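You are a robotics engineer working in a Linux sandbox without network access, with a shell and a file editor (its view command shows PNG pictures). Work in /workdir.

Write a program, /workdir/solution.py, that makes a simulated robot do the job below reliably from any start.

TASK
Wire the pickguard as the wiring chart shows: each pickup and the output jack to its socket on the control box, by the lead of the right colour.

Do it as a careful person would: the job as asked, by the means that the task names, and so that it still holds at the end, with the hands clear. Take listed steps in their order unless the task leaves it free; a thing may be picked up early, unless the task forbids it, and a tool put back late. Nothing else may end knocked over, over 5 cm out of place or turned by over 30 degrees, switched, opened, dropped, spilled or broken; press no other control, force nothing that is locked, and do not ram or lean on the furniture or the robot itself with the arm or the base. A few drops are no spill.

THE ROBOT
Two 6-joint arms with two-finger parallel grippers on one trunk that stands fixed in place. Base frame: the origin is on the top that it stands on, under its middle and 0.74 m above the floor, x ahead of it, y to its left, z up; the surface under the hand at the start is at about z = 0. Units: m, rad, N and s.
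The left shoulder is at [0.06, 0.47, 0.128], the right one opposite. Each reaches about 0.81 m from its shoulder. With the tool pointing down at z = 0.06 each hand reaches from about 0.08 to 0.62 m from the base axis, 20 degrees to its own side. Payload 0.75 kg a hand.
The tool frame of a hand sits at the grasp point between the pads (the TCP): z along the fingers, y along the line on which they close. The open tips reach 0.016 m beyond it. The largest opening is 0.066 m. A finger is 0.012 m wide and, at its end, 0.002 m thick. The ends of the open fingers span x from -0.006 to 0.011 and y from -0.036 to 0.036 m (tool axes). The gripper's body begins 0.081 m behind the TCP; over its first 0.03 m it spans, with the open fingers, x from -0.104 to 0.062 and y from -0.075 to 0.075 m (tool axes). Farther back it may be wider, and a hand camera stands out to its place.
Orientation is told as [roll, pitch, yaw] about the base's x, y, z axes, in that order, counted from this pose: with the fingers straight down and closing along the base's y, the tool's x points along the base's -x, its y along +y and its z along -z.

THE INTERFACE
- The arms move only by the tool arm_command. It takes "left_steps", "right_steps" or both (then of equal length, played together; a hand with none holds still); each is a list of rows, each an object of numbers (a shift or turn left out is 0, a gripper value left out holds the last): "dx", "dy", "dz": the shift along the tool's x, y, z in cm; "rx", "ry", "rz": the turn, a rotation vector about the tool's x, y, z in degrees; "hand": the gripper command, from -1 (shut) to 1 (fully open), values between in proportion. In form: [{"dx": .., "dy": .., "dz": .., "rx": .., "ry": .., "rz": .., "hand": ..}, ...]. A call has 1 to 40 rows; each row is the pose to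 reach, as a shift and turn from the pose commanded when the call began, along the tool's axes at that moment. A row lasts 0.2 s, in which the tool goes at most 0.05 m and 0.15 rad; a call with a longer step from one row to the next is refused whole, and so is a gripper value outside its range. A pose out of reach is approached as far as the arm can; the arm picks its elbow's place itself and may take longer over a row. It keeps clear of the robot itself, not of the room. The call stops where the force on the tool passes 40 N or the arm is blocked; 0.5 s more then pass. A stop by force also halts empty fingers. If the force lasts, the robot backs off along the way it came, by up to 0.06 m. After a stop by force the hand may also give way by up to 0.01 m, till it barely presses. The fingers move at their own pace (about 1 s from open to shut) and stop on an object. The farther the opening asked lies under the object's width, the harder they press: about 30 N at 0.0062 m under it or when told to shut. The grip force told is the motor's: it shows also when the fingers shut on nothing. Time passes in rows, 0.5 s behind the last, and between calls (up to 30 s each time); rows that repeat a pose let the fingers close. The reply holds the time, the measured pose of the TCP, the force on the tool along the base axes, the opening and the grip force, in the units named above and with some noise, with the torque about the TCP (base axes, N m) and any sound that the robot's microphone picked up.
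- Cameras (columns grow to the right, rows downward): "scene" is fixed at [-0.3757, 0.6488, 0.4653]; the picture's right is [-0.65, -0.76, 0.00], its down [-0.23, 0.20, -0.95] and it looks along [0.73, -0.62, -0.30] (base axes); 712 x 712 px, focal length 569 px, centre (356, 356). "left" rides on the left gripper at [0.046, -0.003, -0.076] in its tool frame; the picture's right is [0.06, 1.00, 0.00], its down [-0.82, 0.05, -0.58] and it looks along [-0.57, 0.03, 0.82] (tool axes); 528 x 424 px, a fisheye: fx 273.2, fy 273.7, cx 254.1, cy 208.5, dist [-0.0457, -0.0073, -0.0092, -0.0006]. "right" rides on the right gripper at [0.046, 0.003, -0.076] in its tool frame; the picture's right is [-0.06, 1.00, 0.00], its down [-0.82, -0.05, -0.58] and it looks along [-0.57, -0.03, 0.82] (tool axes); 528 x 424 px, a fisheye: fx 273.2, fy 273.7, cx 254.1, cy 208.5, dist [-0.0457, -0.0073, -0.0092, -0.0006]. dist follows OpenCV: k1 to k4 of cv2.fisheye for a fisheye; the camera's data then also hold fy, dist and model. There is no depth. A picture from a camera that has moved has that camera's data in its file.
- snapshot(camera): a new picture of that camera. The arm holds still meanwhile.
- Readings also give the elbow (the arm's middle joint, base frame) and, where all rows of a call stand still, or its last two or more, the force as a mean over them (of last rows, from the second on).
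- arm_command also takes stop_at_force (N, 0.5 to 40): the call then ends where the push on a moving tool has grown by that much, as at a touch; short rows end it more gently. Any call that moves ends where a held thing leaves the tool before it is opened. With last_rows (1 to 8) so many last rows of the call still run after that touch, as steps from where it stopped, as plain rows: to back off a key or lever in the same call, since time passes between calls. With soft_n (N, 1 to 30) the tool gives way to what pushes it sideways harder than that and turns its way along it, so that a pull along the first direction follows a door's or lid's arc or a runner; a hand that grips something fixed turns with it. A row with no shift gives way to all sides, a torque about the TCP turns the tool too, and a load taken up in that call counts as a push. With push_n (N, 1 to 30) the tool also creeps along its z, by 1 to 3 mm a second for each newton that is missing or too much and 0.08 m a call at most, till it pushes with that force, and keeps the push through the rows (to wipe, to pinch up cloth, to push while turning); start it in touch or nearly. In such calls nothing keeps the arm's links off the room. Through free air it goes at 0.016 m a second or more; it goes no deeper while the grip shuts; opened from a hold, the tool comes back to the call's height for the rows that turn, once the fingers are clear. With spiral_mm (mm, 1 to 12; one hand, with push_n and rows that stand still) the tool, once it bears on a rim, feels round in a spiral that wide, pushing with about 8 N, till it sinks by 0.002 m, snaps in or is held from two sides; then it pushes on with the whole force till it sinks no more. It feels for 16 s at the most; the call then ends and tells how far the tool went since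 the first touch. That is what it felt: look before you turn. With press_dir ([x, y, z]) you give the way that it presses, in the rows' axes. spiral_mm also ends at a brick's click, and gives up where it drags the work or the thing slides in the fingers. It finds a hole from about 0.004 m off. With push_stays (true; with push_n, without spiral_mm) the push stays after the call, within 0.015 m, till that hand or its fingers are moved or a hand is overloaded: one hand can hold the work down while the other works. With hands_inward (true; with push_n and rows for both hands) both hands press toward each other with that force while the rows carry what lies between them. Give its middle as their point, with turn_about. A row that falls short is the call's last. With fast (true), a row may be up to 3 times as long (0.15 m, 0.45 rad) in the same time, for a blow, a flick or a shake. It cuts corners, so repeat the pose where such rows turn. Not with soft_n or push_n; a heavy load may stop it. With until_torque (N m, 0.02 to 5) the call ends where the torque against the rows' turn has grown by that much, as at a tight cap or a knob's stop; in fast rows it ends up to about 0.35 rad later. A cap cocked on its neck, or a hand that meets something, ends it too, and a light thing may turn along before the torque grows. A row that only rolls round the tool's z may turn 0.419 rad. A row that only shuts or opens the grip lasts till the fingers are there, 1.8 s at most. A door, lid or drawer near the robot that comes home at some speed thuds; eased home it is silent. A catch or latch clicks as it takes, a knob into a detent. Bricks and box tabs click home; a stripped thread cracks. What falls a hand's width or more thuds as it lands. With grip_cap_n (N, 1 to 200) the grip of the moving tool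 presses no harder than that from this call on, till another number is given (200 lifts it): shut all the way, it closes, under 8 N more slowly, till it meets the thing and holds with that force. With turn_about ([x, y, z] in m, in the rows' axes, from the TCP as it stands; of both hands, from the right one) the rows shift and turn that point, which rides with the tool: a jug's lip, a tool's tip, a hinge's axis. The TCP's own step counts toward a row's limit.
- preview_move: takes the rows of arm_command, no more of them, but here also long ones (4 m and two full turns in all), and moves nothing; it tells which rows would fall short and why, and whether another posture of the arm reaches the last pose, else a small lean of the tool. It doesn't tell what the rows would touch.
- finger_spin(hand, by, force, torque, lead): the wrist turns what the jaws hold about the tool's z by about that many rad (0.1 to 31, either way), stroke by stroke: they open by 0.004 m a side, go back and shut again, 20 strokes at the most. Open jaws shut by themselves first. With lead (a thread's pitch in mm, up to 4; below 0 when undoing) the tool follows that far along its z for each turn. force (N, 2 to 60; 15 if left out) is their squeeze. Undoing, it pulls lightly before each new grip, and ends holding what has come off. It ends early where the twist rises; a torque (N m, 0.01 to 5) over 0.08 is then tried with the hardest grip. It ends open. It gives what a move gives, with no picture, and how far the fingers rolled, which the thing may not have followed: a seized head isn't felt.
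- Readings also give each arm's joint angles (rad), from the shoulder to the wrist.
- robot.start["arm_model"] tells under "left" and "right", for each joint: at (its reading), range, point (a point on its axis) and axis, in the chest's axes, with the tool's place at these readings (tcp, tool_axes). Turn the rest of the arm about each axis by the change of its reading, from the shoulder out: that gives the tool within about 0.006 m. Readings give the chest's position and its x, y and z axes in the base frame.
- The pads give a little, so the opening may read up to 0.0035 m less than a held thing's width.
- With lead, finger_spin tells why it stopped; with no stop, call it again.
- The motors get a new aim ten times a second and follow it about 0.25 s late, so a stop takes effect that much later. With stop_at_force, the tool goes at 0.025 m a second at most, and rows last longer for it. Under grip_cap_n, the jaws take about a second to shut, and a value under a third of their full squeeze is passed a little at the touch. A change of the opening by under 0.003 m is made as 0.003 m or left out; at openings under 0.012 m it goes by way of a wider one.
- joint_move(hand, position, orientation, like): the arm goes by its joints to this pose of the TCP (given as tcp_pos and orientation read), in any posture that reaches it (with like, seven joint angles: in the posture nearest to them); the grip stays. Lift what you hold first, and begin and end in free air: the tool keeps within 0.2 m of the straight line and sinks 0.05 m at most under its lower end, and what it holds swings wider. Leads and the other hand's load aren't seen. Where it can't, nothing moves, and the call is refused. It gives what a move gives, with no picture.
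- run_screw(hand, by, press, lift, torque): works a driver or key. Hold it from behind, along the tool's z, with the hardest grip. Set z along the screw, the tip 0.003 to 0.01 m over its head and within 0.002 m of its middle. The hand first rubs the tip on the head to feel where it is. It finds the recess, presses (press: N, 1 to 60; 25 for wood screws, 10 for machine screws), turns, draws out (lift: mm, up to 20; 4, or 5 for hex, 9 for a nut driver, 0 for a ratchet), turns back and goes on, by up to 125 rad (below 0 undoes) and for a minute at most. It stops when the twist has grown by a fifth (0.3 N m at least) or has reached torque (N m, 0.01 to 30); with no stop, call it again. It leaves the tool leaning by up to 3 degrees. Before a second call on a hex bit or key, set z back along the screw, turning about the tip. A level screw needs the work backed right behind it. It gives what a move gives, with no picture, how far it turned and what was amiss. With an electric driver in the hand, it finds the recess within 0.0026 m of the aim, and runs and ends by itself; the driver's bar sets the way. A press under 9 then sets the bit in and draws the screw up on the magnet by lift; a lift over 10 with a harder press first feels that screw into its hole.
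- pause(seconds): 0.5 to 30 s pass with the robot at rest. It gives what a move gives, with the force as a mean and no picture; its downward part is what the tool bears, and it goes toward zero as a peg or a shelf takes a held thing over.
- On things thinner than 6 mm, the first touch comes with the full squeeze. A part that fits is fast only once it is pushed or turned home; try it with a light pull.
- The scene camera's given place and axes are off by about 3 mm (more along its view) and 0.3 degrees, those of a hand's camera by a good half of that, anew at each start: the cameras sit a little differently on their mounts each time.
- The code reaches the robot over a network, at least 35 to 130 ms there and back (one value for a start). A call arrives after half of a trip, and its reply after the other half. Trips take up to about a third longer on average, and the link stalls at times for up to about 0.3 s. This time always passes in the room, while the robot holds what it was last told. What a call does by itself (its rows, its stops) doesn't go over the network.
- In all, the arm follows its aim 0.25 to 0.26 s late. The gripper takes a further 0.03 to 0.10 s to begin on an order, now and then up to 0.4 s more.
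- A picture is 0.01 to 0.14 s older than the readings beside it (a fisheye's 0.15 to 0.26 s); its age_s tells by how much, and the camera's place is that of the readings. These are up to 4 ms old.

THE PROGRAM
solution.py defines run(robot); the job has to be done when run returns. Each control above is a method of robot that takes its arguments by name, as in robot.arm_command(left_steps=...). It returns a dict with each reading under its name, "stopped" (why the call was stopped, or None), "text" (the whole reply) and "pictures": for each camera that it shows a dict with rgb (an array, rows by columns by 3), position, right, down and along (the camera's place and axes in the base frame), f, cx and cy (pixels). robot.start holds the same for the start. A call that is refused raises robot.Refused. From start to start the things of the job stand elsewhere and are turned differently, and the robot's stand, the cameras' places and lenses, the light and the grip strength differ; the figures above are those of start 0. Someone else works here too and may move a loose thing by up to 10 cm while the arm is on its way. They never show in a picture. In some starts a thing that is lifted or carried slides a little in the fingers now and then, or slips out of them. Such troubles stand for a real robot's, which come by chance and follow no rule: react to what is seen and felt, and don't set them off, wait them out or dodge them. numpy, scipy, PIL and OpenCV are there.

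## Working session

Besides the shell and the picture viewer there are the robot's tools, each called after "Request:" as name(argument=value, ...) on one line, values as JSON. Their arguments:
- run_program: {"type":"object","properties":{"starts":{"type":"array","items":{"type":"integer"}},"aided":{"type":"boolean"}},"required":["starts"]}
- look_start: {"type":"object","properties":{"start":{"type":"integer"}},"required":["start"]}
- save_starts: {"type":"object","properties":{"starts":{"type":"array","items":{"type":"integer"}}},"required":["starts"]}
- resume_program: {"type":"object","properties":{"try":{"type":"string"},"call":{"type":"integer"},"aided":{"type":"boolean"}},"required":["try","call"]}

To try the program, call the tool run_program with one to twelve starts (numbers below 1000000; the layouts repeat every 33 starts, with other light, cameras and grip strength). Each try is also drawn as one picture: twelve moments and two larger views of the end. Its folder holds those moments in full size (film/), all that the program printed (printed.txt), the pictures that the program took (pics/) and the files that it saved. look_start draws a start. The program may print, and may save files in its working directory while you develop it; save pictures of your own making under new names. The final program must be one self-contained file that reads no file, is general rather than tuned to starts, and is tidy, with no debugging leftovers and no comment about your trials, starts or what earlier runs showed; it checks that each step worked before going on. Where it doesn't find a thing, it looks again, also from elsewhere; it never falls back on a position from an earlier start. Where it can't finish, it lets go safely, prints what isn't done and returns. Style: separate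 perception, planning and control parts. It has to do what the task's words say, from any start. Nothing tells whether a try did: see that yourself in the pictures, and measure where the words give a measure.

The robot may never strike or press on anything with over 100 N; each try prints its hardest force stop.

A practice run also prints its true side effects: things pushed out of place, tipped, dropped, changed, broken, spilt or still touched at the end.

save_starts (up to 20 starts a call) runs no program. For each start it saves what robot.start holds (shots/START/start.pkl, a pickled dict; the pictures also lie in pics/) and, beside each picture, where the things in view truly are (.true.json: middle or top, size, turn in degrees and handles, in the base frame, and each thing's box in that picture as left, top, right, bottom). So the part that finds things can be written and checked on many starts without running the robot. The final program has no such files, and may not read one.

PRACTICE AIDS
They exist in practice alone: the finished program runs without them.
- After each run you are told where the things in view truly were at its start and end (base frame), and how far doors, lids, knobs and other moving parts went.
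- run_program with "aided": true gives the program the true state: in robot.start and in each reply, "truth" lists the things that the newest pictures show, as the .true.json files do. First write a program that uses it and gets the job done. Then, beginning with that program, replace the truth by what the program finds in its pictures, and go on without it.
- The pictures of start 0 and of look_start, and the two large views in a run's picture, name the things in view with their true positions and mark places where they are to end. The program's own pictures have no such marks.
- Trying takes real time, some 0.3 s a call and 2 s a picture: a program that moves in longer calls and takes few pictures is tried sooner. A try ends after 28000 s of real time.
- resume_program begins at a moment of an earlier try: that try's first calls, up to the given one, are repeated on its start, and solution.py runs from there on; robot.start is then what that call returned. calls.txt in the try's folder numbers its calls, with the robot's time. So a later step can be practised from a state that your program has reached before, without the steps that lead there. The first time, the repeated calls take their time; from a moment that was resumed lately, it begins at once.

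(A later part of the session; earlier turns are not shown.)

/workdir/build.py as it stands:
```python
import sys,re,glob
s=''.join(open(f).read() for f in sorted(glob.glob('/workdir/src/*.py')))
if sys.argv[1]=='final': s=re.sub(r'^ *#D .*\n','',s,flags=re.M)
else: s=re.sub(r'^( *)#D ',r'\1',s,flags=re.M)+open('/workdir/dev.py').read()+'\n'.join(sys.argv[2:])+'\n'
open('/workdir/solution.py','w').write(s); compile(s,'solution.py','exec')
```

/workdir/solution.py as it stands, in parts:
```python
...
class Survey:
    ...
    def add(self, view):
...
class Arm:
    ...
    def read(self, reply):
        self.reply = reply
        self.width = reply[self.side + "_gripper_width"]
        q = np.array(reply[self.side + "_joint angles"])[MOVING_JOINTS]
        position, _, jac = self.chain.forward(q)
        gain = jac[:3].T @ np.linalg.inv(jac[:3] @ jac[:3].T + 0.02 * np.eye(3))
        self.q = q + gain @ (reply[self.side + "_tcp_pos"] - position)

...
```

```bash
cd /workdir && cat src/c_plan.py src/d_arm.py
```

```text
# ============================================================================
# Planning
# ============================================================================

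# The wiring chart: each lead's colour and its two sockets, in the order in which they are plugged.
WIRING = {"blue": ("B", "BRIDGE"), "yellow": ("M", "MIDDLE"), "red": ("OUT", "JACK"), "white": ("N", "NECK")}
CORD_LENGTH = {"blue": 0.235, "yellow": 0.295, "red": 0.20, "white": 0.335}
# The span of y before the board in which a cord can swing without leaving the bench or meeting other work.
OPEN_SPAN = (-0.19, 0.22)

GRIP_DEPTH = 0.0102     # from the TCP down to the axis of a plug that is taken with the finger tips on the table
EYE = np.array([-0.046, 0.0, 0.076])     # about where a hand has its camera, in the hand frame
ARM_LENGTH, HAND_LENGTH = 0.596, 0.2     # shoulder to wrist with the elbow still bent; wrist to TCP
REACH = 0.58                             # from the shoulder, with the fingers down on the table
WRIST_TURN = 2.8                         # of the hand, either way from the direction of the arm
TRAVEL_HEIGHT, CARRY_HEIGHT = 0.10, 0.08
PARKED = {"right": (0.28, -0.45, 0.22), "left": (0.28, 0.40, 0.22)}

# Hand poses from which the bench is searched for the board, and for leads.
BOARD_SEARCH = [(0.36, -0.19, 0.20), (0.30, -0.22, 0.24), (0.38, -0.28, 0.22), (0.33, -0.12, 0.22)]
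LOOKOUTS = ([("right", place, 0.0) for place in
             [(0.25, -0.45), (0.39, -0.47), (0.20, -0.28), (0.31, -0.28), (0.18, -0.10), (0.30, -0.10), (0.24, 0.03)]]
            + [("left", place, 0.0) for place in [(0.19, 0.14), (0.30, 0.14), (0.41, 0.15), (0.50, 0.22)]]
            + [("right", place, 1.5) for place in [(0.25, -0.38), (0.25, -0.20), (0.25, -0.03), (0.37, -0.35)]]
            + [("right", place, -1.2) for place in [(0.20, -0.32), (0.36, -0.20), (0.33, -0.05), (0.48, -0.46)]])
LOOKOUT_HEIGHT, LOOKOUT_PITCH = 0.16, 0.3

# Hand poses in the board frame, varied enough to tell the joints' offsets from the camera's.
SURVEY_POSES = {
    "right": [((-0.03, -0.17, 0.11), (0, 0.15, 0)), ((-0.06, -0.20, 0.09), (0, -0.3, 0.3)),
              ((-0.05, -0.05, 0.10), (0, -0.2, 0)), ((-0.14, 0.0, 0.11), (0, -0.1, 0.2)),
              ((-0.04, 0.11, 0.10), (0, 0.1, 0)), ((0.0, 0.08, 0.14), (0, 0, -1.2)),
              ((-0.02, 0.0, 0.16), (0.35, 0.3, 0)), ((0.02, -0.08, 0.14), (0, 0, 1.3)),
              ((-0.05, -0.10, 0.13), (0, 0.45, 0.6)), ((0.0, 0.0, 0.17), (0, 0.1, 2.6))],
    "left": [((-0.05, 0.22, 0.14), (0, -0.1, -0.8)), ((-0.06, 0.19, 0.11), (0, -0.25, 0)),
             ((-0.16, 0.20, 0.11), (0, -0.2, -0.4)), ((-0.08, 0.21, 0.11), (-0.35, 0.2, 0.2)),
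             ((0.0, 0.25, 0.12), (0, -0.1, -1.57)), ((0.04, 0.25, 0.15), (0.2, 0, -2.3)),
             ((-0.14, 0.30, 0.13), (0, -0.45, -0.9))]}


def bearing(hand, position):
    """Direction and distance of a place from a hand's shoulder."""
    x, y = position[:2] - hand.chain.points[0, :2]
    return np.arctan2(y, x), np.hypot(x, y)


def lifted(hand, position, angles, height):
    """The pose at a height above a position, drawn toward the shoulder where it would be out of reach."""
    place = np.r_[position[:2], height]
    wrist = place + HAND_LENGTH * hand_axes(angles)[:, 2] - hand.chain.points[1]
    excess = np.hypot(*wrist[:2]) - np.sqrt(ARM_LENGTH ** 2 - wrist[2] ** 2)
    return place - max(excess, 0) * unit(wrist * [1, 1, 0]), angles


def lookouts_near(place):
    """The lookouts as (side, position, angles), those that see a place best first."""
    def cost(lookout):
        _, position, yaw = lookout
        return np.linalg.norm(position - 0.04 * heading(yaw)[:2] - place[:2]) + 0.08 * (yaw != 0)

    return [(side, (*position, LOOKOUT_HEIGHT), (0, LOOKOUT_PITCH, yaw))
            for side, position, yaw in sorted(LOOKOUTS, key=cost)]


class Grasp:
    """A way to take a plug: by which arm, which way round, and with what lean of the hand."""

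    def __init__(self, side, plug, backwards, lean, yaw):
        self.side, self.plug, self.backwards, self.lean, self.yaw = side, plug, backwards, lean, yaw
        self.along, self.opening = 0.0, 0.022
        self.cost, self.blocked, self.places = 0.0, 0.0, []

    @property
    def ready_to_insert(self):
        return self.side == "right" and not self.backwards and self.lean == 0

    @property
    def angles(self):
        yaw = self.yaw + wrap(self.plug.yaw + np.pi * self.backwards - self.yaw)
        return np.array([0.0, np.clip(self.plug.pitch, -0.6, 0.6) * (-1) ** self.backwards + self.lean, yaw])

    @property
    def position(self):
        return self.holding_at(self.plug.at(self.along), self.angles)

    def holding_at(self, centre, angles):
        """Where the hand is when it has the plug at a place."""
        return centre + hand_axes(angles)[:, 2] * (GRIP_DEPTH + 0.006 * abs(self.lean))

    def repeats(self, other):
        return ((self.side, self.backwards, self.lean) == (other.side, other.backwards, other.lean)
                and np.linalg.norm(self.plug.centre - other.plug.centre) < 0.01)

    def swept_points(self):
        """Points on the ground that the finger tips pass as they shut."""
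        local = [(x, side * y, -0.014) for x in np.arange(-0.011, 0.005, 0.0015)
                 for side in (-1, 1) for y in np.arange(0.0075, self.opening / 2 + 0.005, 0.0015)]
        return self.position + np.array(local) @ hand_axes(self.angles).T

    def meets_board(self, board):
        """Whether the open fingers would come down on the board or on what stands on it."""
        section = [(0.0, 0.0), (0.004, 0.0), (0.007, 0.010), (0.013, 0.026), (0.024, 0.05)]
        local = [(x, side * (self.opening / 2 + out), up - 0.016)
                 for x in (-0.010, -0.004, 0.003) for side in (-1, 1) for out, up in section]
        points = self.position + np.array(local) @ hand_axes(self.angles).T
        ground = ground_height(board, points)
        return np.any((ground > 0) & (ground - points[:, 2] > 0.003))

    def fit_fingers(self, sighting, board):
        """Choose the place along the plug and the opening that keep the fingers clearest of cords and board."""
        choices = []
        for self.along, self.opening in itertools.product((0.0, 0.002, -0.002, 0.004), (0.022, 0.017)):
            blocked = sighting.clutter(self.swept_points()) + self.meets_board(board)
            choices.append((blocked + 2 * abs(self.along) - 2 * self.opening, blocked, self.along, self.opening))
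        _, self.blocked, self.along, self.opening = min(choices)


def grasps_of(hands, plug, leans):
    """The grasps on a plug that the arms' reach and the wrists allow."""
    for (side, hand), backwards, lean in itertools.product(hands.items(), (False, True), leans):
        direction, distance = bearing(hand, plug.centre)
        twist = wrap(plug.yaw + np.pi * backwards - direction)
        if distance < REACH and abs(twist) < WRIST_TURN:
            yield Grasp(side, plug, backwards, lean, direction + twist)


class LeadPlanner:
    """Plans how to move one lead without winding up its cord or sweeping things away with it."""

    def __init__(self, hands, board, colour, filled, others):
        self.hands, self.board, self.colour, self.others = hands, board, colour, others
        first, second = WIRING[colour]
        self.anchor = first if first in filled else second if second in filled else None
        self.socket = second if self.anchor == first else first

    def from_anchor(self, place):
        """The way from where the cord leaves its plugged end to a place, in the board frame."""
        return self.board.to_local(place)[:2] - (-0.04, SOCKETS[self.anchor])

    def strain(self, place, slack):
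        """How much farther a place is from the lead's plugged end than a length of cord reaches with ease."""
        return 0.0 if self.anchor is None else max(np.linalg.norm(self.from_anchor(place)) - 0.75 * slack, 0.0)

    def easy_turn(self, plug, partner):
        """The turn that points a plug at the sockets and unwinds its cord."""
        pin = wrap(plug.yaw - self.board.pose[2])
        if self.anchor is not None:
            x, y = self.from_anchor(plug.centre)
            chord = np.arctan2(y, x) % (2 * np.pi)
            return 2 * np.pi * (SOCKETS[self.socket] < SOCKETS[self.anchor]) - chord - wrap(pin - chord)
        if partner is not None:
            sense = -np.sign(np.cross(plug.axis, partner.centre - plug.centre)[2])
            return sense * (-sense * pin % (2 * np.pi))
        return -pin

    def open_places(self):
        """Places on the table before the board, each with a cost for its distance from the socket and other plugs."""
        for x, y in itertools.product((-0.21, -0.18, -0.15, -0.12), np.linspace(*OPEN_SPAN, 15)):
            place = self.board.to_base([x, y, PLUG_RADIUS + 0.002])
            if 0.21 < bearing(self.hands["right"], place)[1] < 0.52:
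                yield place, (2 * abs(y - SOCKETS[self.socket]) + 4 * abs(x + 0.175)
                              + sum(np.linalg.norm(place - other.centre) < 0.045 for other in self.others))

    def resting_places(self, grasp, easy):
        """Hand poses that lay a held plug ready for the right hand, as (cost, position, angles), the best first."""
        hand, pin, poses = self.hands[grasp.side], grasp.plug.yaw - self.board.pose[2], []
        for place, cost in self.open_places():
            direction, distance = bearing(hand, place)
            cost += np.linalg.norm(place - grasp.plug.centre) + 50 * self.strain(place, CORD_LENGTH[self.colour])
            cost += 50 * max(distance - 0.55, 0)
            for rest in np.radians([-60, -30, 0, 30, 60, 90, 120]):
                # The cord may turn the plug back a good way, and the right hand must still be able to take it.
                awkward = max(abs(rest - bearing(self.hands["right"], place)[0]) - 1.5, 0)
                twist = wrap(grasp.yaw + rest - pin - direction)
                if abs(twist) < WRIST_TURN - 0.1:
                    angles = np.array([0.0, grasp.lean, direction + twist])
                    turning = turn_cost(angles[2] - grasp.yaw - rest, easy) + 0.1 * abs(rest) + 0.5 * awkward
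                    poses.append((cost + turning, grasp.holding_at(place, angles), angles))
        return sorted(poses, key=lambda pose: pose[0])

    def plug_grasps(self, plugs, tried):
        """All ways to take one of the plugs: the most direct first, those tried before late."""
        options, middle = [], self.board.to_base([-0.2, np.mean(OPEN_SPAN), 0])
        for plug in plugs:
            partner = next((other for other in plugs if other is not plug and plug.axis @ other.axis > 0.5
                            and np.linalg.norm(other.centre - plug.centre) < 0.08), None)
            easy = self.easy_turn(plug, partner)
            # A plug's cord swings toward its partner as it turns; that side should be the open bench.
            swing = 0.0 if partner is None else unit(partner.centre - plug.centre) @ unit(middle - plug.centre)
            for grasp in grasps_of(self.hands, plug, (0, 0.4, -0.4)):
                grasp.places = self.resting_places(grasp, easy)
                distance = bearing(self.hands[grasp.side], plug.centre)[1]
                grasp.cost = (turn_cost(self.board.pose[2] - grasp.yaw, easy) if grasp.ready_to_insert
                              else 2 + grasp.places[0][0])
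                grasp.cost += (2 * abs(grasp.lean) + 4 * (plug.score < 0.7) - plug.score - 0.7 * swing
                               + 5 * max(0.22 - distance, distance - 0.5, 0)
                               + 1.5 * sum(grasp.repeats(other) for other in tried))
                options.append(grasp)
        return sorted(options, key=lambda grasp: grasp.cost)

    def cord_grasps(self, cords, stuck, tried):
        """Ways to take the cord near a stuck plug and pull it into the open, the best first."""
        options = []
        for cord in cords:
            tail = np.linalg.norm(cord.centre - stuck)
            for grasp in grasps_of(self.hands, cord, (0,)):
                hand, slack = self.hands[grasp.side], CORD_LENGTH[self.colour] - tail
                grasp.places = sorted(
                    ((10 * abs(np.linalg.norm(place - cord.centre) - 0.07) + 6 * self.board.to_local(place)[0]
                      + 50 * max(self.strain(place, slack) - self.strain(cord.centre, slack), 0)
                      + 50 * max(bearing(hand, place)[1] - 0.55, 0), place + 0.02 * UP, grasp.angles)
                     for place, _ in self.open_places()), key=lambda pose: pose[0])
                grasp.cost = (10 * tail + grasp.places[0][0] + 0.3 * (grasp.side == "left")
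                              + 0.2 * abs(grasp.yaw - bearing(hand, cord.centre)[0])
                              + sum(grasp.repeats(other) for other in tried))
                if tail > 0.03 and not grasp.meets_board(self.board):
                    options.append(grasp)
        return sorted(options, key=lambda grasp: grasp.cost)


def turn_cost(angle, easy):
    """The cost of turning a plug by an angle: high if that is the other way round than the easy turn."""
    return abs(angle) * (0.1 if abs(angle - easy) < np.pi else 2.0)


def turning_pose(hand, board, position, angles):
    """Where a held plug goes, turned as little as can be, before it may be turned; None if it may be turned at once."""
    x, y, _ = board.to_local(position)
    if OPEN_SPAN[0] < y < OPEN_SPAN[1]:
        return None
    place = board.to_base([min(x, -0.13), np.clip(y, *OPEN_SPAN), CARRY_HEIGHT])
    direction = bearing(hand, place)[0]
    return place, np.array([0.0, angles[1], direction + np.clip(angles[2] - direction, -2.7, 2.7)])


class Line:
    """The line along which a held plug goes into a socket."""

    def __init__(self, board, socket, held):
        self.hole, self.axes, self.axis = board.socket(socket), board.axes, board.axes[:, 0]
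        self.tip = held.at(PIN_TIP)
        self.angles = np.array([0.0, -held.pitch, board.pose[2]])

    def pose(self, depth, offset=(0, 0)):
        """The hand's pose with the pin's tip that deep, and that far left of and above the line."""
        return self.hole + self.axes @ np.r_[depth, offset] - hand_axes(self.angles) @ self.tip, self.angles

    def tip_of(self, arm):
        """How deep the pin's tip is, and how far left of and above the line."""
        return (arm.position + hand_axes(arm.angles) @ self.tip - self.hole) @ self.axes


# ============================================================================
# Control: one arm
# ============================================================================

FULL_OPENING = 0.066
DEAD_BAND = np.array([3.0, 0.0, 7.0, 3.0, 4.0, 3.0]) * 1e-3    # joint lag that friction holds, rad
SHOULDER_BAND = 0.032                                           # the same for the shoulder, per m of reach
STIFFNESS = np.array([75.0, 260.0, 220.0, 55.0, 100.0, 6.3])     # N m per rad of joint lag
JOINT_TOLERANCE = np.array([0.7, 0.7, 0.9, 1.2, 1.2, 2.4]) * 1e-3
JOINT_MARGIN = 0.07
TOUCH_FORCE = 8.5       # more than the joints' friction shows as the hand sinks


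class Unreachable(Exception):
    """The arm can't get to a pose."""


class Arm:
    """One arm, moved in true poses: joint offsets and joint friction are made up for."""

    def __init__(self, robot, hand):
        self.robot, self.hand, self.side, self.chain = robot, hand, hand.side, hand.chain
        self.read(robot.start)
        self.aim = self.q.copy()

    def read(self, reply):
        self.reply = reply
        self.width = reply[self.side + "_gripper_width"]
        q = np.array(reply[self.side + "_joint angles"])[MOVING_JOINTS]
        position, _, jac = self.chain.forward(q)
        gain = jac[:3].T @ np.linalg.inv(jac[:3] @ jac[:3].T + 0.02 * np.eye(3))
        self.q = q + gain @ (reply[self.side + "_tcp_pos"] - position)

    def look(self):
        self.read(self.robot.pause(seconds=0.5))
        return View(self.hand, self.robot.snapshot(camera=self.side)["pictures"][self.side], self.q, self.width)

    @property
    def position(self):
        return self.chain.forward(self.q + self.hand.offset)[0]

    @property
    def angles(self):
        """True roll, pitch and yaw; the yaw counts whole turns of the wrist."""
        angles = Rotation.from_matrix(self.chain.forward(self.q + self.hand.offset)[1] @ TOOL_DOWN).as_euler("xyz")
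        wound = np.sign(self.chain.axes[0, 2]) * (self.q[0] - self.q[5])
        angles[2] = wound + wrap(angles[2] - wound)
        return angles

    def joints_for(self, position, angles, seed):
        q = self.chain.inverse(position, tool_axes(angles), seed + self.hand.offset)
        if q is None:
            raise Unreachable
        q = q - self.hand.offset
        low, high = self.chain.limits.T
        if np.any((q < np.minimum(low + JOINT_MARGIN, self.q - 0.02)) | (q > np.maximum(high - JOINT_MARGIN, self.q + 0.02))):
            raise Unreachable
        return q

    def path(self, stations, step=0.035, swing=0.13):
        """Joint angles along straight lines through (position, angles) stations."""
        position, angles, q, path = self.position, self.angles, self.q, []
        for to_position, to_angles in stations:
            shift, rotation = np.subtract(to_position, position), np.subtract(to_angles, angles)
            count = int(np.ceil(max(np.linalg.norm(shift) / step, np.linalg.norm(rotation) / swing, 0.01)))
            for part in np.arange(1, count + 1) / count:
                q = self.joints_for(position + part * shift, angles + part * rotation, q)
                path.append(q)
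            position, angles = np.array(to_position, float), np.array(to_angles, float)
        return path

    def can_follow(self, stations):
        """Whether the stations are in reach and clear of the robot's own body."""
        try:
            path = self.path(stations, 0.05, 0.3)
        except Unreachable:
            return False
        path = path[::-1][::1 + len(path) // 40][::-1]
        return "fall short" not in self.robot.preview_move(**{self.side + "_steps": self.rows(path)})["text"]

    def route(self, position, angles, *then, height=TRAVEL_HEIGHT):
        """Stations that lead over the things on the bench to a pose, from which the stations then can follow; or None."""
        here, position, now = self.position, np.array(position, float), self.angles
        rise = [lifted(self.hand, here, now, height)] if here[2] < height - 0.01 else []
        over = [lifted(self.hand, position, angles, height)] if position[2] < height - 0.01 else []
        middle = (here + position) / 2
        open_air = self.chain.points[0] * [1, 1, 0] + 0.34 * heading(bearing(self.hand, middle)[0]) + UP * (height + 0.03)
        for detour in ([], [(open_air, now), (open_air, angles)]):
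            stations = rise + detour + over + [(position, angles)]
            if self.can_follow(stations + list(then)):
                return stations
        return None

    def go(self, position, angles, opening=None, tolerance=0.015, height=TRAVEL_HEIGHT):
        stations = self.route(position, angles, height=height)
        if stations is None:
            raise Unreachable
        self.move(*stations, opening=opening, tolerance=tolerance)

    def move(self, *stations, opening=None, step=0.035, tolerance=0.004):
        self.play(self.path(stations, step), opening)
        position, angles = stations[-1]
        for _ in range(4):
            if (np.linalg.norm(self.position - position) < tolerance
                    and np.linalg.norm(self.angles - angles) < 0.01 + 8 * tolerance):
                return
            if self.reply["stopped"] or np.linalg.norm(self.position - position) > 0.03:
                #D note('move fell short', self.position - position, self.reply['text'].split('\n')[-2:])
                raise Unreachable
            self.play([self.joints_for(position, angles, self.q)])

    def draw_back(self):
        """Draw the hand back along its fingers."""
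        position = self.position + 0.045 * hand_axes(self.angles)[:, 2]
        self.move(lifted(self.hand, position, self.angles, position[2]), tolerance=0.012)

    def park(self):
        """Go out of the way with open fingers; by the joints where no straight way is free."""
        position, angles = np.array(PARKED[self.side]), np.zeros(3)
        try:
            self.go(position, angles, opening=FULL_OPENING)
        except Unreachable:
            self.draw_back()
            self.play([self.joints_for(position, angles, self.chain.rest)], FULL_OPENING)

    def touch_down(self, position, angles, deepest):
        """Lower the hand along its fingers toward a pose, and at most so far beyond it, till the tips meet something."""
        up = hand_axes(angles)[:, 2]
        self.move((position + 0.022 * up, angles), tolerance=0.003)
        step = 0.0015 if bearing(self.hand, position)[1] > 0.36 else 0.001
        for height in (0.016, 0.012, 0.009, 0.006, *np.arange(0.004, -deepest - 1e-4, -step)):
            self.play([self.joints_for(position + height * up, angles, self.q)])
            lag = (self.position - position) @ up - height
            #D note('  down', round(height * 1000, 1), (self.position - position) @ hand_axes(angles) * 1000, self.reply[self.side + '_force'])
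            if self.reply["stopped"] or self.reply[self.side + "_force"] @ up > TOUCH_FORCE or lag > 0.003:
                self.relax()
                return

    def play(self, path, opening=None):
        """Follow a joint path in free air, with each joint's aim ahead by its dead band."""
        q, lead, aims = self.q.copy(), self.aim - self.q, []
        for target in path:
            moves = np.abs(target - q) > JOINT_TOLERANCE
            lead = np.where(moves, np.sign(target - q) * self.band(target), lead)
            q = np.where(moves, target, q)
            aims.append(q + lead)
        before = path[-2] if len(path) > 1 else self.q
        self.send(aims, opening)
        # A joint that has just moved rests at the edge of its dead band, which tells where its aim is.
        band = self.band(self.q)
        lead = np.clip(self.aim - self.q, -band, band)
        self.aim = self.q + np.where((self.q - before) * np.sign(lead) > 0.002, np.sign(lead) * band, lead)

    def band(self, q):
        return DEAD_BAND + np.eye(6)[1] * SHOULDER_BAND * bearing(self.hand, self.chain.forward(q)[0])[1]

    def press(self, position, angles, lead, force, point):
        """Aim at a pose, and beyond it by the joint lag that makes the hand push with a force at a point."""
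        q = self.joints_for(position, angles, self.q)
        jac = self.chain.forward(q + self.hand.offset)[2]
        self.send([q + lead + jac.T @ np.r_[force, np.cross(point - position, force)] / STIFFNESS])

    def relax(self):
        self.send([self.q])

    def grip(self, opening):
        self.send([self.aim], opening)
        if self.reply["stopped"]:
            self.send([self.aim], opening)

    def rows(self, aims):
        position, axes, _ = self.chain.forward(self.aim)
        rows = []
        for aim in aims:
            to_position, to_axes, _ = self.chain.forward(aim)
            values = np.r_[axes.T @ (to_position - position) * 100, np.degrees(rotvec(axes.T @ to_axes))]
            rows.append(dict(zip(("dx", "dy", "dz", "rx", "ry", "rz"), map(float, values))))
        return rows

    def send(self, aims, opening=None):
        """Play joint aims as rows of arm_command, with more put between them where a step would be too long."""
        spaced = [self.aim]
        for aim in aims:
            last = spaced[-1]
            (a, a_axes, _), (b, b_axes, _) = self.chain.forward(last), self.chain.forward(aim)
            count = 1 + int(max(np.linalg.norm(b - a) / 0.046, np.linalg.norm(rotvec(a_axes.T @ b_axes)) / 0.143))
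            spaced += [last + (aim - last) * k / count for k in range(1, count + 1)]
        for first in range(1, len(spaced), 18):
            rows = self.rows(spaced[first:first + 18])
            if opening is not None:
                rows = [dict(row, hand=float(np.clip(2 * opening / FULL_OPENING - 1, -1, 1))) for row in rows]
            self.read(self.robot.arm_command(**{self.side + "_steps": rows}))
            self.aim = spaced[first + len(rows) - 1].copy()
            #D if self.reply['stopped'] or 'out of reach' in self.reply['text']: note('STOP', self.reply['text'].split('\n')[-1][:150])
            if self.reply["stopped"] or "out of reach" in self.reply["text"]:
                self.aim = self.q.copy()
                return
```

```bash
cd /workdir && cat src/e_task.py dev.py tr.sh mk.py
```

```text
# ============================================================================
# Control: the job
# ============================================================================

# What the gripper reads on a plug's body, on a body with a cord beside it, and on a cord.
ON_BODY, ON_BODY_AND_CORD, ON_CORD = (0.0075, 0.0105), (0.0075, 0.0135), (0.001, 0.005)
PIN_LENGTH = PIN_TIP - BODY_HALF
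HOME_GAP = 0.002
RELEASE_OPENING = 0.02
ATTEMPTS, ROUNDS = 10, 3
# Tries at a socket: whether the plug is taken to be tilted in the fingers, and the aim left of and above the hole.
AIMS = [(True, (0, 0)), (False, (0, 0)), (True, (0, -0.0017)), (True, (0, 0.0017)), (False, (0.0015, 0)),
        (False, (-0.0015, 0))]


def within(value, span):
    return span[0] < value < span[1]


class Job:
    def __init__(self, robot):
        self.robot = robot
        self.hands = {side: Hand(robot.start, side) for side in ("right", "left")}
        self.arms = {side: Arm(robot, hand) for side, hand in self.hands.items()}
        self.survey = Survey(list(self.hands.values()), (*BOARD_SEARCH[0][:2], 0.0))
        self.board = self.survey.board
        self.filled = set()     # sockets that have a plug in them
        self.seen = {colour: [] for colour in COLOURS}
        self.tried = []         # grasps
        self.misses = 0         # grasps in a row that got no plug
        self.parked = set()

    # ---- arms

    def use(self, side):
        """An arm, with the other one out of its way."""
        for other in self.arms:
            if other != side:
                self.park(other)
        self.parked.discard(side)
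        return self.arms[side]

    def park(self, side):
        if side not in self.parked:
            self.arms[side].park()
            self.parked.add(side)

    def view_from(self, side, position, angles):
        """A view from a hand pose; None if the arm can't get there."""
        arm = self.use(side)
        try:
            arm.go(position, np.array(angles, float), opening=FULL_OPENING)
        except Unreachable:
            return None
        return arm.look()

    # ---- finding things

    def locate_board(self):
        """Find the board and learn the hands' errors from it; gives whether that worked."""
        for position in BOARD_SEARCH:
            view = self.view_from("right", position, (0, 0, 0))
            if view is not None and self.survey.add(view):
                break
        else:
            return False
        for side, poses in SURVEY_POSES.items():
            for position, angles in poses:
                view = self.view_from(side, self.board.to_base(position), np.add(angles, UP * self.board.pose[2]))
                if view is not None:
                    self.survey.add(view)
            counts = self.survey.refine()
            #D note('survey', side, np.array(counts), self.board.pose * 1000, self.hands[side].errors * 1000)
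        #D keep(self)
        views = [view for view, _ in self.survey.views]
        for colour in COLOURS:
            self.seen[colour] = distinct([plug for view in views for plug in self.find(find_plugs, view, colour)
                                          if plug.score > 0.75])
        return sum(count > 60 and view.hand.side == "right" for count, view in zip(counts, views)) >= 5

    def sighting(self, view, colour):
        return Sighting(view, colour, self.board, [plug_in_socket(self.board, socket) for socket in self.filled])

    def find(self, finder, view, colour):
        """The plugs or cords of a colour that a view shows on this part of the bench."""
        return [thing for thing in finder(self.sighting(view, colour), self.board)
                if within(thing.centre[0], (0.05, 0.65)) and within(self.board.to_local(thing.centre)[1], (-0.43, 0.5))]

    def last_seen(self, colour):
        return self.seen[colour][0].centre if self.seen[colour] else self.board.socket(WIRING[colour][0]) - [0.15, 0, 0]

    def search(self, colour):
        """The loose plugs of a lead, looked for first where they were seen last."""
        wanted, plugs = sum(socket not in self.filled for socket in WIRING[colour]), []
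        for lookout in lookouts_near(self.last_seen(colour)):
            view = self.view_from(*lookout)
            if view is not None:
                plugs = distinct(plugs + self.find(find_plugs, view, colour))
            clear = [plug for plug in plugs if plug.score > 0.75]
            if len(clear) >= wanted and self.misses % 4 != 3:
                break
        self.seen[colour] = (clear if len(clear) >= wanted else plugs)[:wanted + 2]
        #D note('search', colour, [show(p) for p in plugs[:3]])
        return self.seen[colour]

    def view_over(self, grasp, sideways):
        """A close view of a grasp's place, from above or from one side; None if the arm can't get there."""
        angles = (0, grasp.lean, grasp.angles[2])
        for part in (1.0, 0.5):
            position = grasp.plug.centre + hand_axes(angles) @ [0.02 * part, sideways * part, 0.085]
            view = self.view_from(grasp.side, position, angles)
            if view is not None:
                return view
        return None

    def inspect(self, grasp, colour):
        """Look at a grasp's plug closely from the sides and from above; gives it and the last sighting, or None."""
        views = [self.view_over(grasp, sideways) for sideways in (0.045, -0.045, 0.0)]
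        sightings = [self.sighting(view, colour) for view in views if view is not None]
        if not sightings:
            return None
        starts = [plug for plug in find_plugs(sightings[-1], self.board)
                  if np.linalg.norm(plug.centre - grasp.plug.centre) < 0.025]
        plug = max((fit_plug(sightings, start) for start in starts[:1] + [grasp.plug]), key=lambda plug: plug.score)
        #D note('inspect', len(sightings), show(plug), truth(colour, plug))
        if plug.score < 0.6 or abs(wrap(plug.yaw - grasp.plug.yaw)) > 0.6:
            return None
        return settled(plug, self.board), sightings[-1]

    def gap_at(self, socket, colour):
        """Look down on a socket: how far its plug is from home, or None if it has none."""
        for eye, yaw in (((-0.008, 0.0), 0.0), ((-0.012, 0.0), -1.3), ((-0.02, -0.02), 0.0)):
            angles = (0, 0.1, self.board.pose[2] + yaw)
            position = self.board.to_base([eye[0], SOCKETS[socket] + eye[1], 0.18]) - hand_axes(angles) @ EYE
            view = self.view_from("right", position, angles)
            gap = None if view is None else measure_gap(view, colour, self.board, socket)
            if gap is not None:
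                self.filled.add(socket)
                return gap
        self.filled.discard(socket)
        return None

    # ---- taking and laying down

    def planner(self, colour):
        others = [plug for plugs in self.seen.values() for plug in plugs]
        return LeadPlanner(self.hands, self.board, colour, self.filled, others)

    def approach(self, grasp):
        """The way to a grasp; None if there is none."""
        arm, position, angles = self.use(grasp.side), grasp.position, grasp.angles
        above = position + 0.05 * hand_axes(angles)[:, 2]
        margin = 0.008 * heading(bearing(arm.hand, above)[0]) + 0.003 * UP
        return arm.route(*lifted(arm.hand, above, angles, above[2]), (position, angles), (position - margin, angles))

    def choose_grasp(self, colour):
        """The best grasp on a loose plug of a lead, after a close look; None if there is none."""
        plugs, inspected, best = self.search(colour), {}, None
        for grasp in self.planner(colour).plug_grasps(plugs, self.tried):
            if best is not None and grasp.cost > best.cost:
                break
            key = id(grasp.plug), grasp.side
            if inspected.get(key, True) is None or self.approach(grasp) is None:
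                continue
            if key not in inspected:
                inspected[key] = self.inspect(grasp, colour)
            if inspected[key] is not None:
                grasp.plug, sighting = inspected[key]
                grasp.fit_fingers(sighting, self.board)
                #D note('grasp', grasp.side, grasp.backwards, grasp.lean, grasp.angles, grasp.along, grasp.opening, 'cost %.2f blocked %.2f' % (grasp.cost, grasp.blocked))
                grasp.cost += 15 * max(grasp.blocked - 0.03, 0)
                if grasp.blocked < 1 and (best is None or grasp.cost < best.cost):
                    best = grasp
        return best

    def pick(self, grasp, widths):
        """Carry out a grasp and lift what the fingers got; gives the plug in the hand frame, or None."""
        self.tried.append(grasp)
        arm, angles, position, stations = self.arms[grasp.side], grasp.angles, grasp.position, self.approach(grasp)
        if stations is None:
            return None
        up, level = hand_axes(angles)[:, 2], grasp.plug.pitch == 0
        arm.move(*stations, opening=grasp.opening)
        arm.touch_down(position, angles, 0.005 if level else 0.0)
        x, y, z = (grasp.plug.centre - arm.position) @ hand_axes(arm.angles)
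        if level and z > -GRIP_DEPTH - 0.0025:
            z = -GRIP_DEPTH
        held = Plug((x, 0, z), 0.0, grasp.plug.pitch - arm.angles[1])
        #D note('down', (grasp.plug.centre - arm.position) @ hand_axes(arm.angles) * 1000, arm.reply[arm.side + '_force'])
        if (arm.position - position) @ up < 0.005:
            arm.grip(0.0)
        #D note('shut', arm.width, show(held))
        start = arm.position
        if within(arm.width, widths):
            arm.play([arm.joints_for(start + 0.012 * up, angles, arm.q)])
        if (arm.position - start) @ up < 0.004:
            arm.relax()
            arm.grip(grasp.opening)
        arm.draw_back()
        return held if within(arm.width, widths) else None

    def carry_into_open(self, arm):
        pose = turning_pose(arm.hand, self.board, arm.position, arm.angles)
        if pose is not None:
            with contextlib.suppress(Unreachable):
                arm.go(*pose, height=CARRY_HEIGHT)

    def lay_down(self, grasp):
        """Lay what a grasp holds at the best of its places that the arm can get to; gives that place."""
        arm = self.arms[grasp.side]
        for _, position, angles in grasp.places[:60]:
            stations = arm.route(position, angles, height=CARRY_HEIGHT)
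            if stations is not None:
                arm.move(*stations, tolerance=0.003)
                break
        #D note('laid', arm.position * 1000, arm.angles, arm.width)
        place = arm.position
        self.let_go(arm)
        return place

    @staticmethod
    def let_go(arm):
        arm.grip(RELEASE_OPENING)
        arm.draw_back()

    def tug(self, colour):
        """Pull a lead into the open by its cord, to free a plug that can't be taken where it lies."""
        stuck = self.last_seen(colour)
        views = [self.view_from(*lookout) for lookout in lookouts_near(stuck)[:3]]
        cords = distinct([cord for view in views if view is not None for cord in self.find(find_cords, view, colour)])
        options = (grasp for grasp in self.planner(colour).cord_grasps(cords, stuck, self.tried) if self.approach(grasp))
        #D note('tug', colour, stuck * 1000, len(cords))
        for grasp in itertools.islice(options, 6):
            view = self.view_over(grasp, 0.0)
            near = [] if view is None else [cord for cord in self.find(find_cords, view, colour)
                                            if np.linalg.norm(cord.centre - grasp.plug.centre) < 0.02]
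            if not near:
                continue
            cord = min(near, key=lambda cord: np.linalg.norm(cord.centre - grasp.plug.centre))
            grasp.plug = Plug(cord.centre, grasp.plug.yaw + wrap(2 * (cord.yaw - grasp.plug.yaw)) / 2, 0.0)
            grasp.fit_fingers(self.sighting(view, colour), self.board)
            #D note('cord', grasp.side, show(grasp.plug), grasp.blocked)
            if grasp.blocked < 0.06 and self.pick(grasp, ON_CORD) is not None:
                self.lay_down(grasp)
                return

    # ---- plugging in

    def plug_in(self, expected, colour, socket):
        """Bring the held plug's pin into the socket and push it home; gives whether the pin went in."""
        arm, before = self.arms["right"], Line(self.board, socket, expected)
        arm.go(*before.pose(-0.035, (0, 0.012)), height=CARRY_HEIGHT)
        for tilted, offset in AIMS:
            arm.move(before.pose(-0.035), tolerance=0.003)
            held = find_held(arm.look(), colour, expected)
            #D note('held', colour, socket, arm.width, show(expected), show(held), 'hand', arm.position * 1000, truth(colour, Plug(arm.position, 0, 0)))
            if not within(arm.width, ON_BODY):
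                return False
            line = Line(self.board, socket, as_tilted(held, expected) if tilted else held)
            if arm.can_follow([line.pose(-0.022), line.pose(PIN_LENGTH)]) and self.insert(arm, line, offset):
                self.let_go(arm)
                return True
        return False

    def insert(self, arm, line, offset):
        """One try along a line; backs off where the pin misses the hole. Gives whether it went in."""
        for depth in (-0.022, -0.014, -0.008):
            arm.play(arm.path([line.pose(depth, offset)], 0.004))
        for depth in (-0.005, -0.004, -0.003, -0.002):
            arm.play([arm.joints_for(*line.pose(depth, offset), arm.q)])
            if depth > -0.004 and np.abs(line.tip_of(arm)[1:] - offset).max() < 0.0007:
                break
        #D note('glide', line.tip_of(arm) * 1000, 'aim', offset, 'pitch %.2f' % line.angles[1])
        lead = arm.aim - arm.q
        entered = self.push(arm, line, offset, lead, (0.0, 8.0), 0.005)
        if entered:
            self.push(arm, line, line.tip_of(arm)[1:], lead, (6.0, 18.0), PIN_LENGTH + 0.003, rocking=6)
        #D note('pushed', entered, line.tip_of(arm) * 1000, arm.reply.get('heard', 'NO CLICK'), LAST_FORCE)
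        arm.relax()
        if not entered:
            arm.move((arm.position - 0.012 * line.axis, arm.angles), step=0.004, tolerance=0.01)
        return entered

    @staticmethod
    def push(arm, line, offset, lead, forces, deepest, rocking=0):
        """Push along a line, harder each time it sticks, till the plug clicks or is that deep; gives whether it did.

        A hard push bends the arm aside, and then the pin binds: it is steered back, so many times at the full force.
        """
        force, steering = forces[0], np.zeros(2)
        for _ in range(40):
            before = line.tip_of(arm)[0]
            arm.press(*line.pose(before + 0.002, offset), lead, line.axes @ np.r_[force, steering], line.hole)
            tip = line.tip_of(arm)
            #D global LAST_FORCE; LAST_FORCE = force; note('  push', force, steering, tip * 1000, arm.reply['right_force'], arm.width, arm.reply.get('heard', ''))
            if tip[0] > deepest or "snap" in str(arm.reply.get("heard", "")):
                return True
            if arm.reply["stopped"] or arm.width < 0.002:
                return False
            if tip[0] - before < 0.0007:
                rocking -= force >= forces[1]
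                if rocking < 0:
                    return False
                if force >= 14:
                    steering = np.clip(steering - 2500 * (tip[1:] - offset), -6, 6)
                force = min(force + 2, forces[1])
        return False

    def push_home(self, socket, gap, by_boot):
        """Take a plug that hangs in its socket anew, by its body or behind its shoulder, and push it home."""
        arm = self.use("right")
        line = Line(self.board, socket, Plug((0.0175 if by_boot else 0.0, 0, -GRIP_DEPTH), 0.0, 0.0))
        depth = PIN_LENGTH - gap
        arm.go(*line.pose(depth - 0.006, (0, 0.03)), opening=RELEASE_OPENING, height=CARRY_HEIGHT)
        arm.move(line.pose(depth - 0.006), tolerance=0.002)
        for back in (0.003, 0.0):
            arm.play([arm.joints_for(*line.pose(depth - back), arm.q)])
        lead = arm.aim - arm.q
        arm.grip(0.0)
        #D note('regrip', by_boot, arm.width, line.tip_of(arm) * 1000)
        self.push(arm, line, line.tip_of(arm)[1:], lead, (4.0, 20.0), PIN_LENGTH + 0.004, rocking=10)
        #D note('pushed', line.tip_of(arm) * 1000, arm.reply.get('heard', 'NO CLICK'), LAST_FORCE)
        arm.relax()
        self.let_go(arm)

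    # ---- the whole

    def fetch(self, socket, colour):
        """Take a loose plug, and either plug it in or lay it ready for that."""
        grasp = self.choose_grasp(colour)
        held = None if grasp is None else self.pick(grasp, ON_BODY_AND_CORD)
        if held is None:
            self.misses += 1
            if grasp is None or self.misses % 3 == 0:
                self.tug(colour)
            return
        self.misses, arm = 0, self.arms[grasp.side]
        self.seen[colour] = [plug for plug in self.seen[colour]
                             if np.linalg.norm(plug.centre - grasp.plug.centre) > 0.02]
        self.carry_into_open(arm)
        if grasp.ready_to_insert and within(arm.width, ON_BODY):
            self.filled.add(socket)
            with contextlib.suppress(Unreachable):
                if self.plug_in(held, colour, socket):
                    return
        place = self.lay_down(grasp) if within(arm.width, ON_BODY_AND_CORD) else arm.position
        self.seen[colour].insert(0, Plug(place, 0.0, 0.0))

    def advance(self, socket, colour, attempt):
        """Do what a socket needs next; gives whether its plug was seen to be home."""
        gap = self.gap_at(socket, colour) if socket in self.filled else None
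        if gap is None:
            self.fetch(socket, colour)
        elif gap >= HOME_GAP:
            self.push_home(socket, gap, by_boot=attempt % 2 == 1)
        return gap is not None and gap < HOME_GAP

    def is_home(self, socket, colour):
        gap = self.gap_at(socket, colour)
        return gap is not None and gap < HOME_GAP

    def safely(self, step, *arguments):
        """Do a step; if an arm can't follow, leave whatever the hands hold and lift them clear."""
        try:
            return step(*arguments)
        except (Unreachable, self.robot.Refused):
            #D import traceback; note(traceback.format_exc())
            for side in self.arms.keys() - self.parked:
                with contextlib.suppress(Unreachable, self.robot.Refused):
                    self.let_go(self.arms[side])
                with contextlib.suppress(Unreachable, self.robot.Refused):
                    self.park(side)
            return None

    def do(self):
        """Do the job; gives what is left undone."""
        if not self.safely(self.locate_board):
            return ["the pickguard was not found"]
        undone = ends = [(socket, colour) for colour, sockets in WIRING.items() for socket in sockets]
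        for _ in range(ROUNDS):
            for socket, colour in undone:
                for attempt in range(ATTEMPTS):
                    if self.safely(self.advance, socket, colour, attempt):
                        break
            undone = [end for end in ends if not self.safely(self.is_home, *end)]
            if not undone:
                break
            #D break
        return [f"the {colour} plug is not home in {socket}" for socket, colour in undone]


def run(robot):
    #D robot = spy(robot)
    job = Job(robot)
    undone = job.do()
    for side in job.arms:
        job.safely(job.park, side)
    print("Not done: " + "; ".join(undone) if undone else "All four leads are plugged in as the chart shows.")


# ---- development logging
import pickle as _pk, time as _tm
class Spy:
    def __init__(s, robot):
        s._r = robot; s.start = robot.start; s.Refused = robot.Refused; s.log = [('start', {}, robot.start)]; s.out = open('trace.txt', 'w'); s.n = 0; s.truth = []; s.t = 0
    def __getattr__(s, name):
        f = getattr(s._r, name)
        def call(**k):
            r = f(**k); s.n += 1; s.log.append((name, k, {a: b for a, b in r.items() if a != 'truth' or name == 'snapshot'})); s.t = r.get('time', s.t)
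            if name == 'snapshot': s.truth = r.get('truth', [])
            if 'heard' in r and r['heard'] != 'snap': note('HEARD', r['heard'])
            return r
        return call
def spy(robot):
    global SPY; SPY = Spy(robot); return SPY
def note(*a): print('[%d]' % SPY.n, *a, file=SPY.out); SPY.out.flush()
def show(p): return '(%.1f %.1f %.1f y%.0f p%.1f s%.2f)' % (*(p.centre * 1000), np.degrees(p.yaw), np.degrees(p.pitch), p.score)
def truth(colour, p):
    T = [t for t in SPY.truth if t['name'] == colour + ' plug']
    if not T: return ''
    t = min(T, key=lambda t: np.linalg.norm(p.centre - t['centre'])); return 'TRUE %s y%d t%d' % (np.array(t['centre']) * 1000, t['yaw'] + 90, t['tilt'])
def keep(job): _pk.dump((job.board.pose, {k: h.errors for k, h in job.hands.items()}), open('cal.pkl', 'wb'))
np.set_printoptions(precision=2, suppress=True, linewidth=250)
_run = run
def run(robot):
    try: _run(robot)
    finally: _pk.dump(SPY.log, open('log.pkl', 'wb'))
#!/bin/bash
# tr.sh run [from to] : compact trace
awk -F'[][]' -v a=${2:-0} -v b=${3:-99999} '/^\[/{n=$2} n>=a && n<=b' runs/$1/trace.txt | grep -v '^\[[0-9]*\]   ' | grep -v '^    \|^$' | cut -c1-${W:-170}
import sys,pickle,base64,subprocess,zlib
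run,exp=sys.argv[1:3]
L=pickle.load(open(f'/workdir/runs/{run}/log.pkl','rb')); S=dict(L[0][2]); S.pop('truth',None)
S['pictures']={k:{a:b for a,b in v.items() if a!='rgb'} for k,v in S['pictures'].items()}
cal=pickle.load(open(f'/workdir/runs/{run}/cal.pkl','rb'))
blob=base64.b64encode(zlib.compress(pickle.dumps((S,cal)))).decode()
code=f'''
import base64,zlib
def resumed(robot):
    S,cal=_pk.loads(zlib.decompress(base64.b64decode({blob!r})))
    robot=spy(robot); now=robot.pause(seconds=0.5); robot.start=S; robot.log[0]=('start',{{}},S)
    job=Job(robot); job.board.pose=cal[0]
    for k,a in job.arms.items():
        a.hand.errors=cal[1][k]; a.read(now); a.aim=a.q.copy()
    keep(job)
    return job
'''+open(exp).read()
subprocess.run(['python3','/workdir/build.py','dev',code]+sys.argv[3:],check=True)
```

```bash
cd /workdir && cat > lint.py <<'EOF'
import ast,sys,builtins,re,symtable
src=open(sys.argv[1] if len(sys.argv)>1 else 'solution.py').read()
tree=ast.parse(src)
top=symtable.symtable(src,'s','exec')
defined={s.get_name() for s in top.get_symbols() if s.is_assigned() or s.is_imported() or s.is_namespace()}
used=set()
def walk(t):
    for s in t.get_symbols():
        n=s.get_name()
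        if s.is_referenced() and (s.is_global() or t is top):
            used.add(n)
            if n not in defined and not hasattr(builtins,n): print('UNDEFINED',n,'in',t.get_name())
        if t.get_type()=='function' and s.is_local() and not s.is_referenced() and n!='_' and not s.is_free() and not any(n in [x.get_name() for x in c.get_symbols() if x.is_free()] for c in t.get_children()) and n not in('self','.0'): print('unused local',n,'in',t.get_name())
    for c in t.get_children(): walk(c)
walk(top)
print('unused globals',sorted(defined-used-{'run'}))
attrs={n.attr for n in ast.walk(tree) if isinstance(n,ast.Attribute) and isinstance(n.ctx,ast.Load)}
for c in ast.walk(tree):
    if isinstance(c,ast.ClassDef):
        for f in c.body:
            if isinstance(f,ast.FunctionDef) and f.name not in attrs and not f.name.startswith('__'): print('unused method',c.name,f.name)
stored={n.attr for n in ast.walk(tree) if isinstance(n,ast.Attribute) and isinstance(n.ctx,ast.Store)}
print('unused attrs',stored-attrs)
meth={f.name for c in ast.walk(tree) if isinstance(c,ast.ClassDef) for f in c.body if isinstance(f,ast.FunctionDef)}
for n in ast.walk(tree):
    if isinstance(n,ast.Attribute) and isinstance(n.value,ast.Name) and n.value.id in('self','arm','grasp','line','plug','hand','board','view','job','sighting','camera','cord','held') and n.attr not in meth|stored|{'ERROR_SPREAD'}: print('attr?',n.value.id,n.attr,n.lineno)
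for i,l in enumerate(src.split('\n'),1):
    if len(l)>120: print('long',i,len(l))
EOF
python3 build.py final && python3 lint.py
```

```text
unused local reach in refine
unused local x in scores
unused local margin in scores
unused local shifts in fits
unused local stations in subdivided
unused local section in meets_board
unused local colour in inspect
unused local y in pick
unused globals ['BOOT_MIDDLE']
unused attrs {'view'}
long 198 121
long 561 123
long 1029 126
long 1055 122
long 1060 122
long 1099 121
long 1392 121
```

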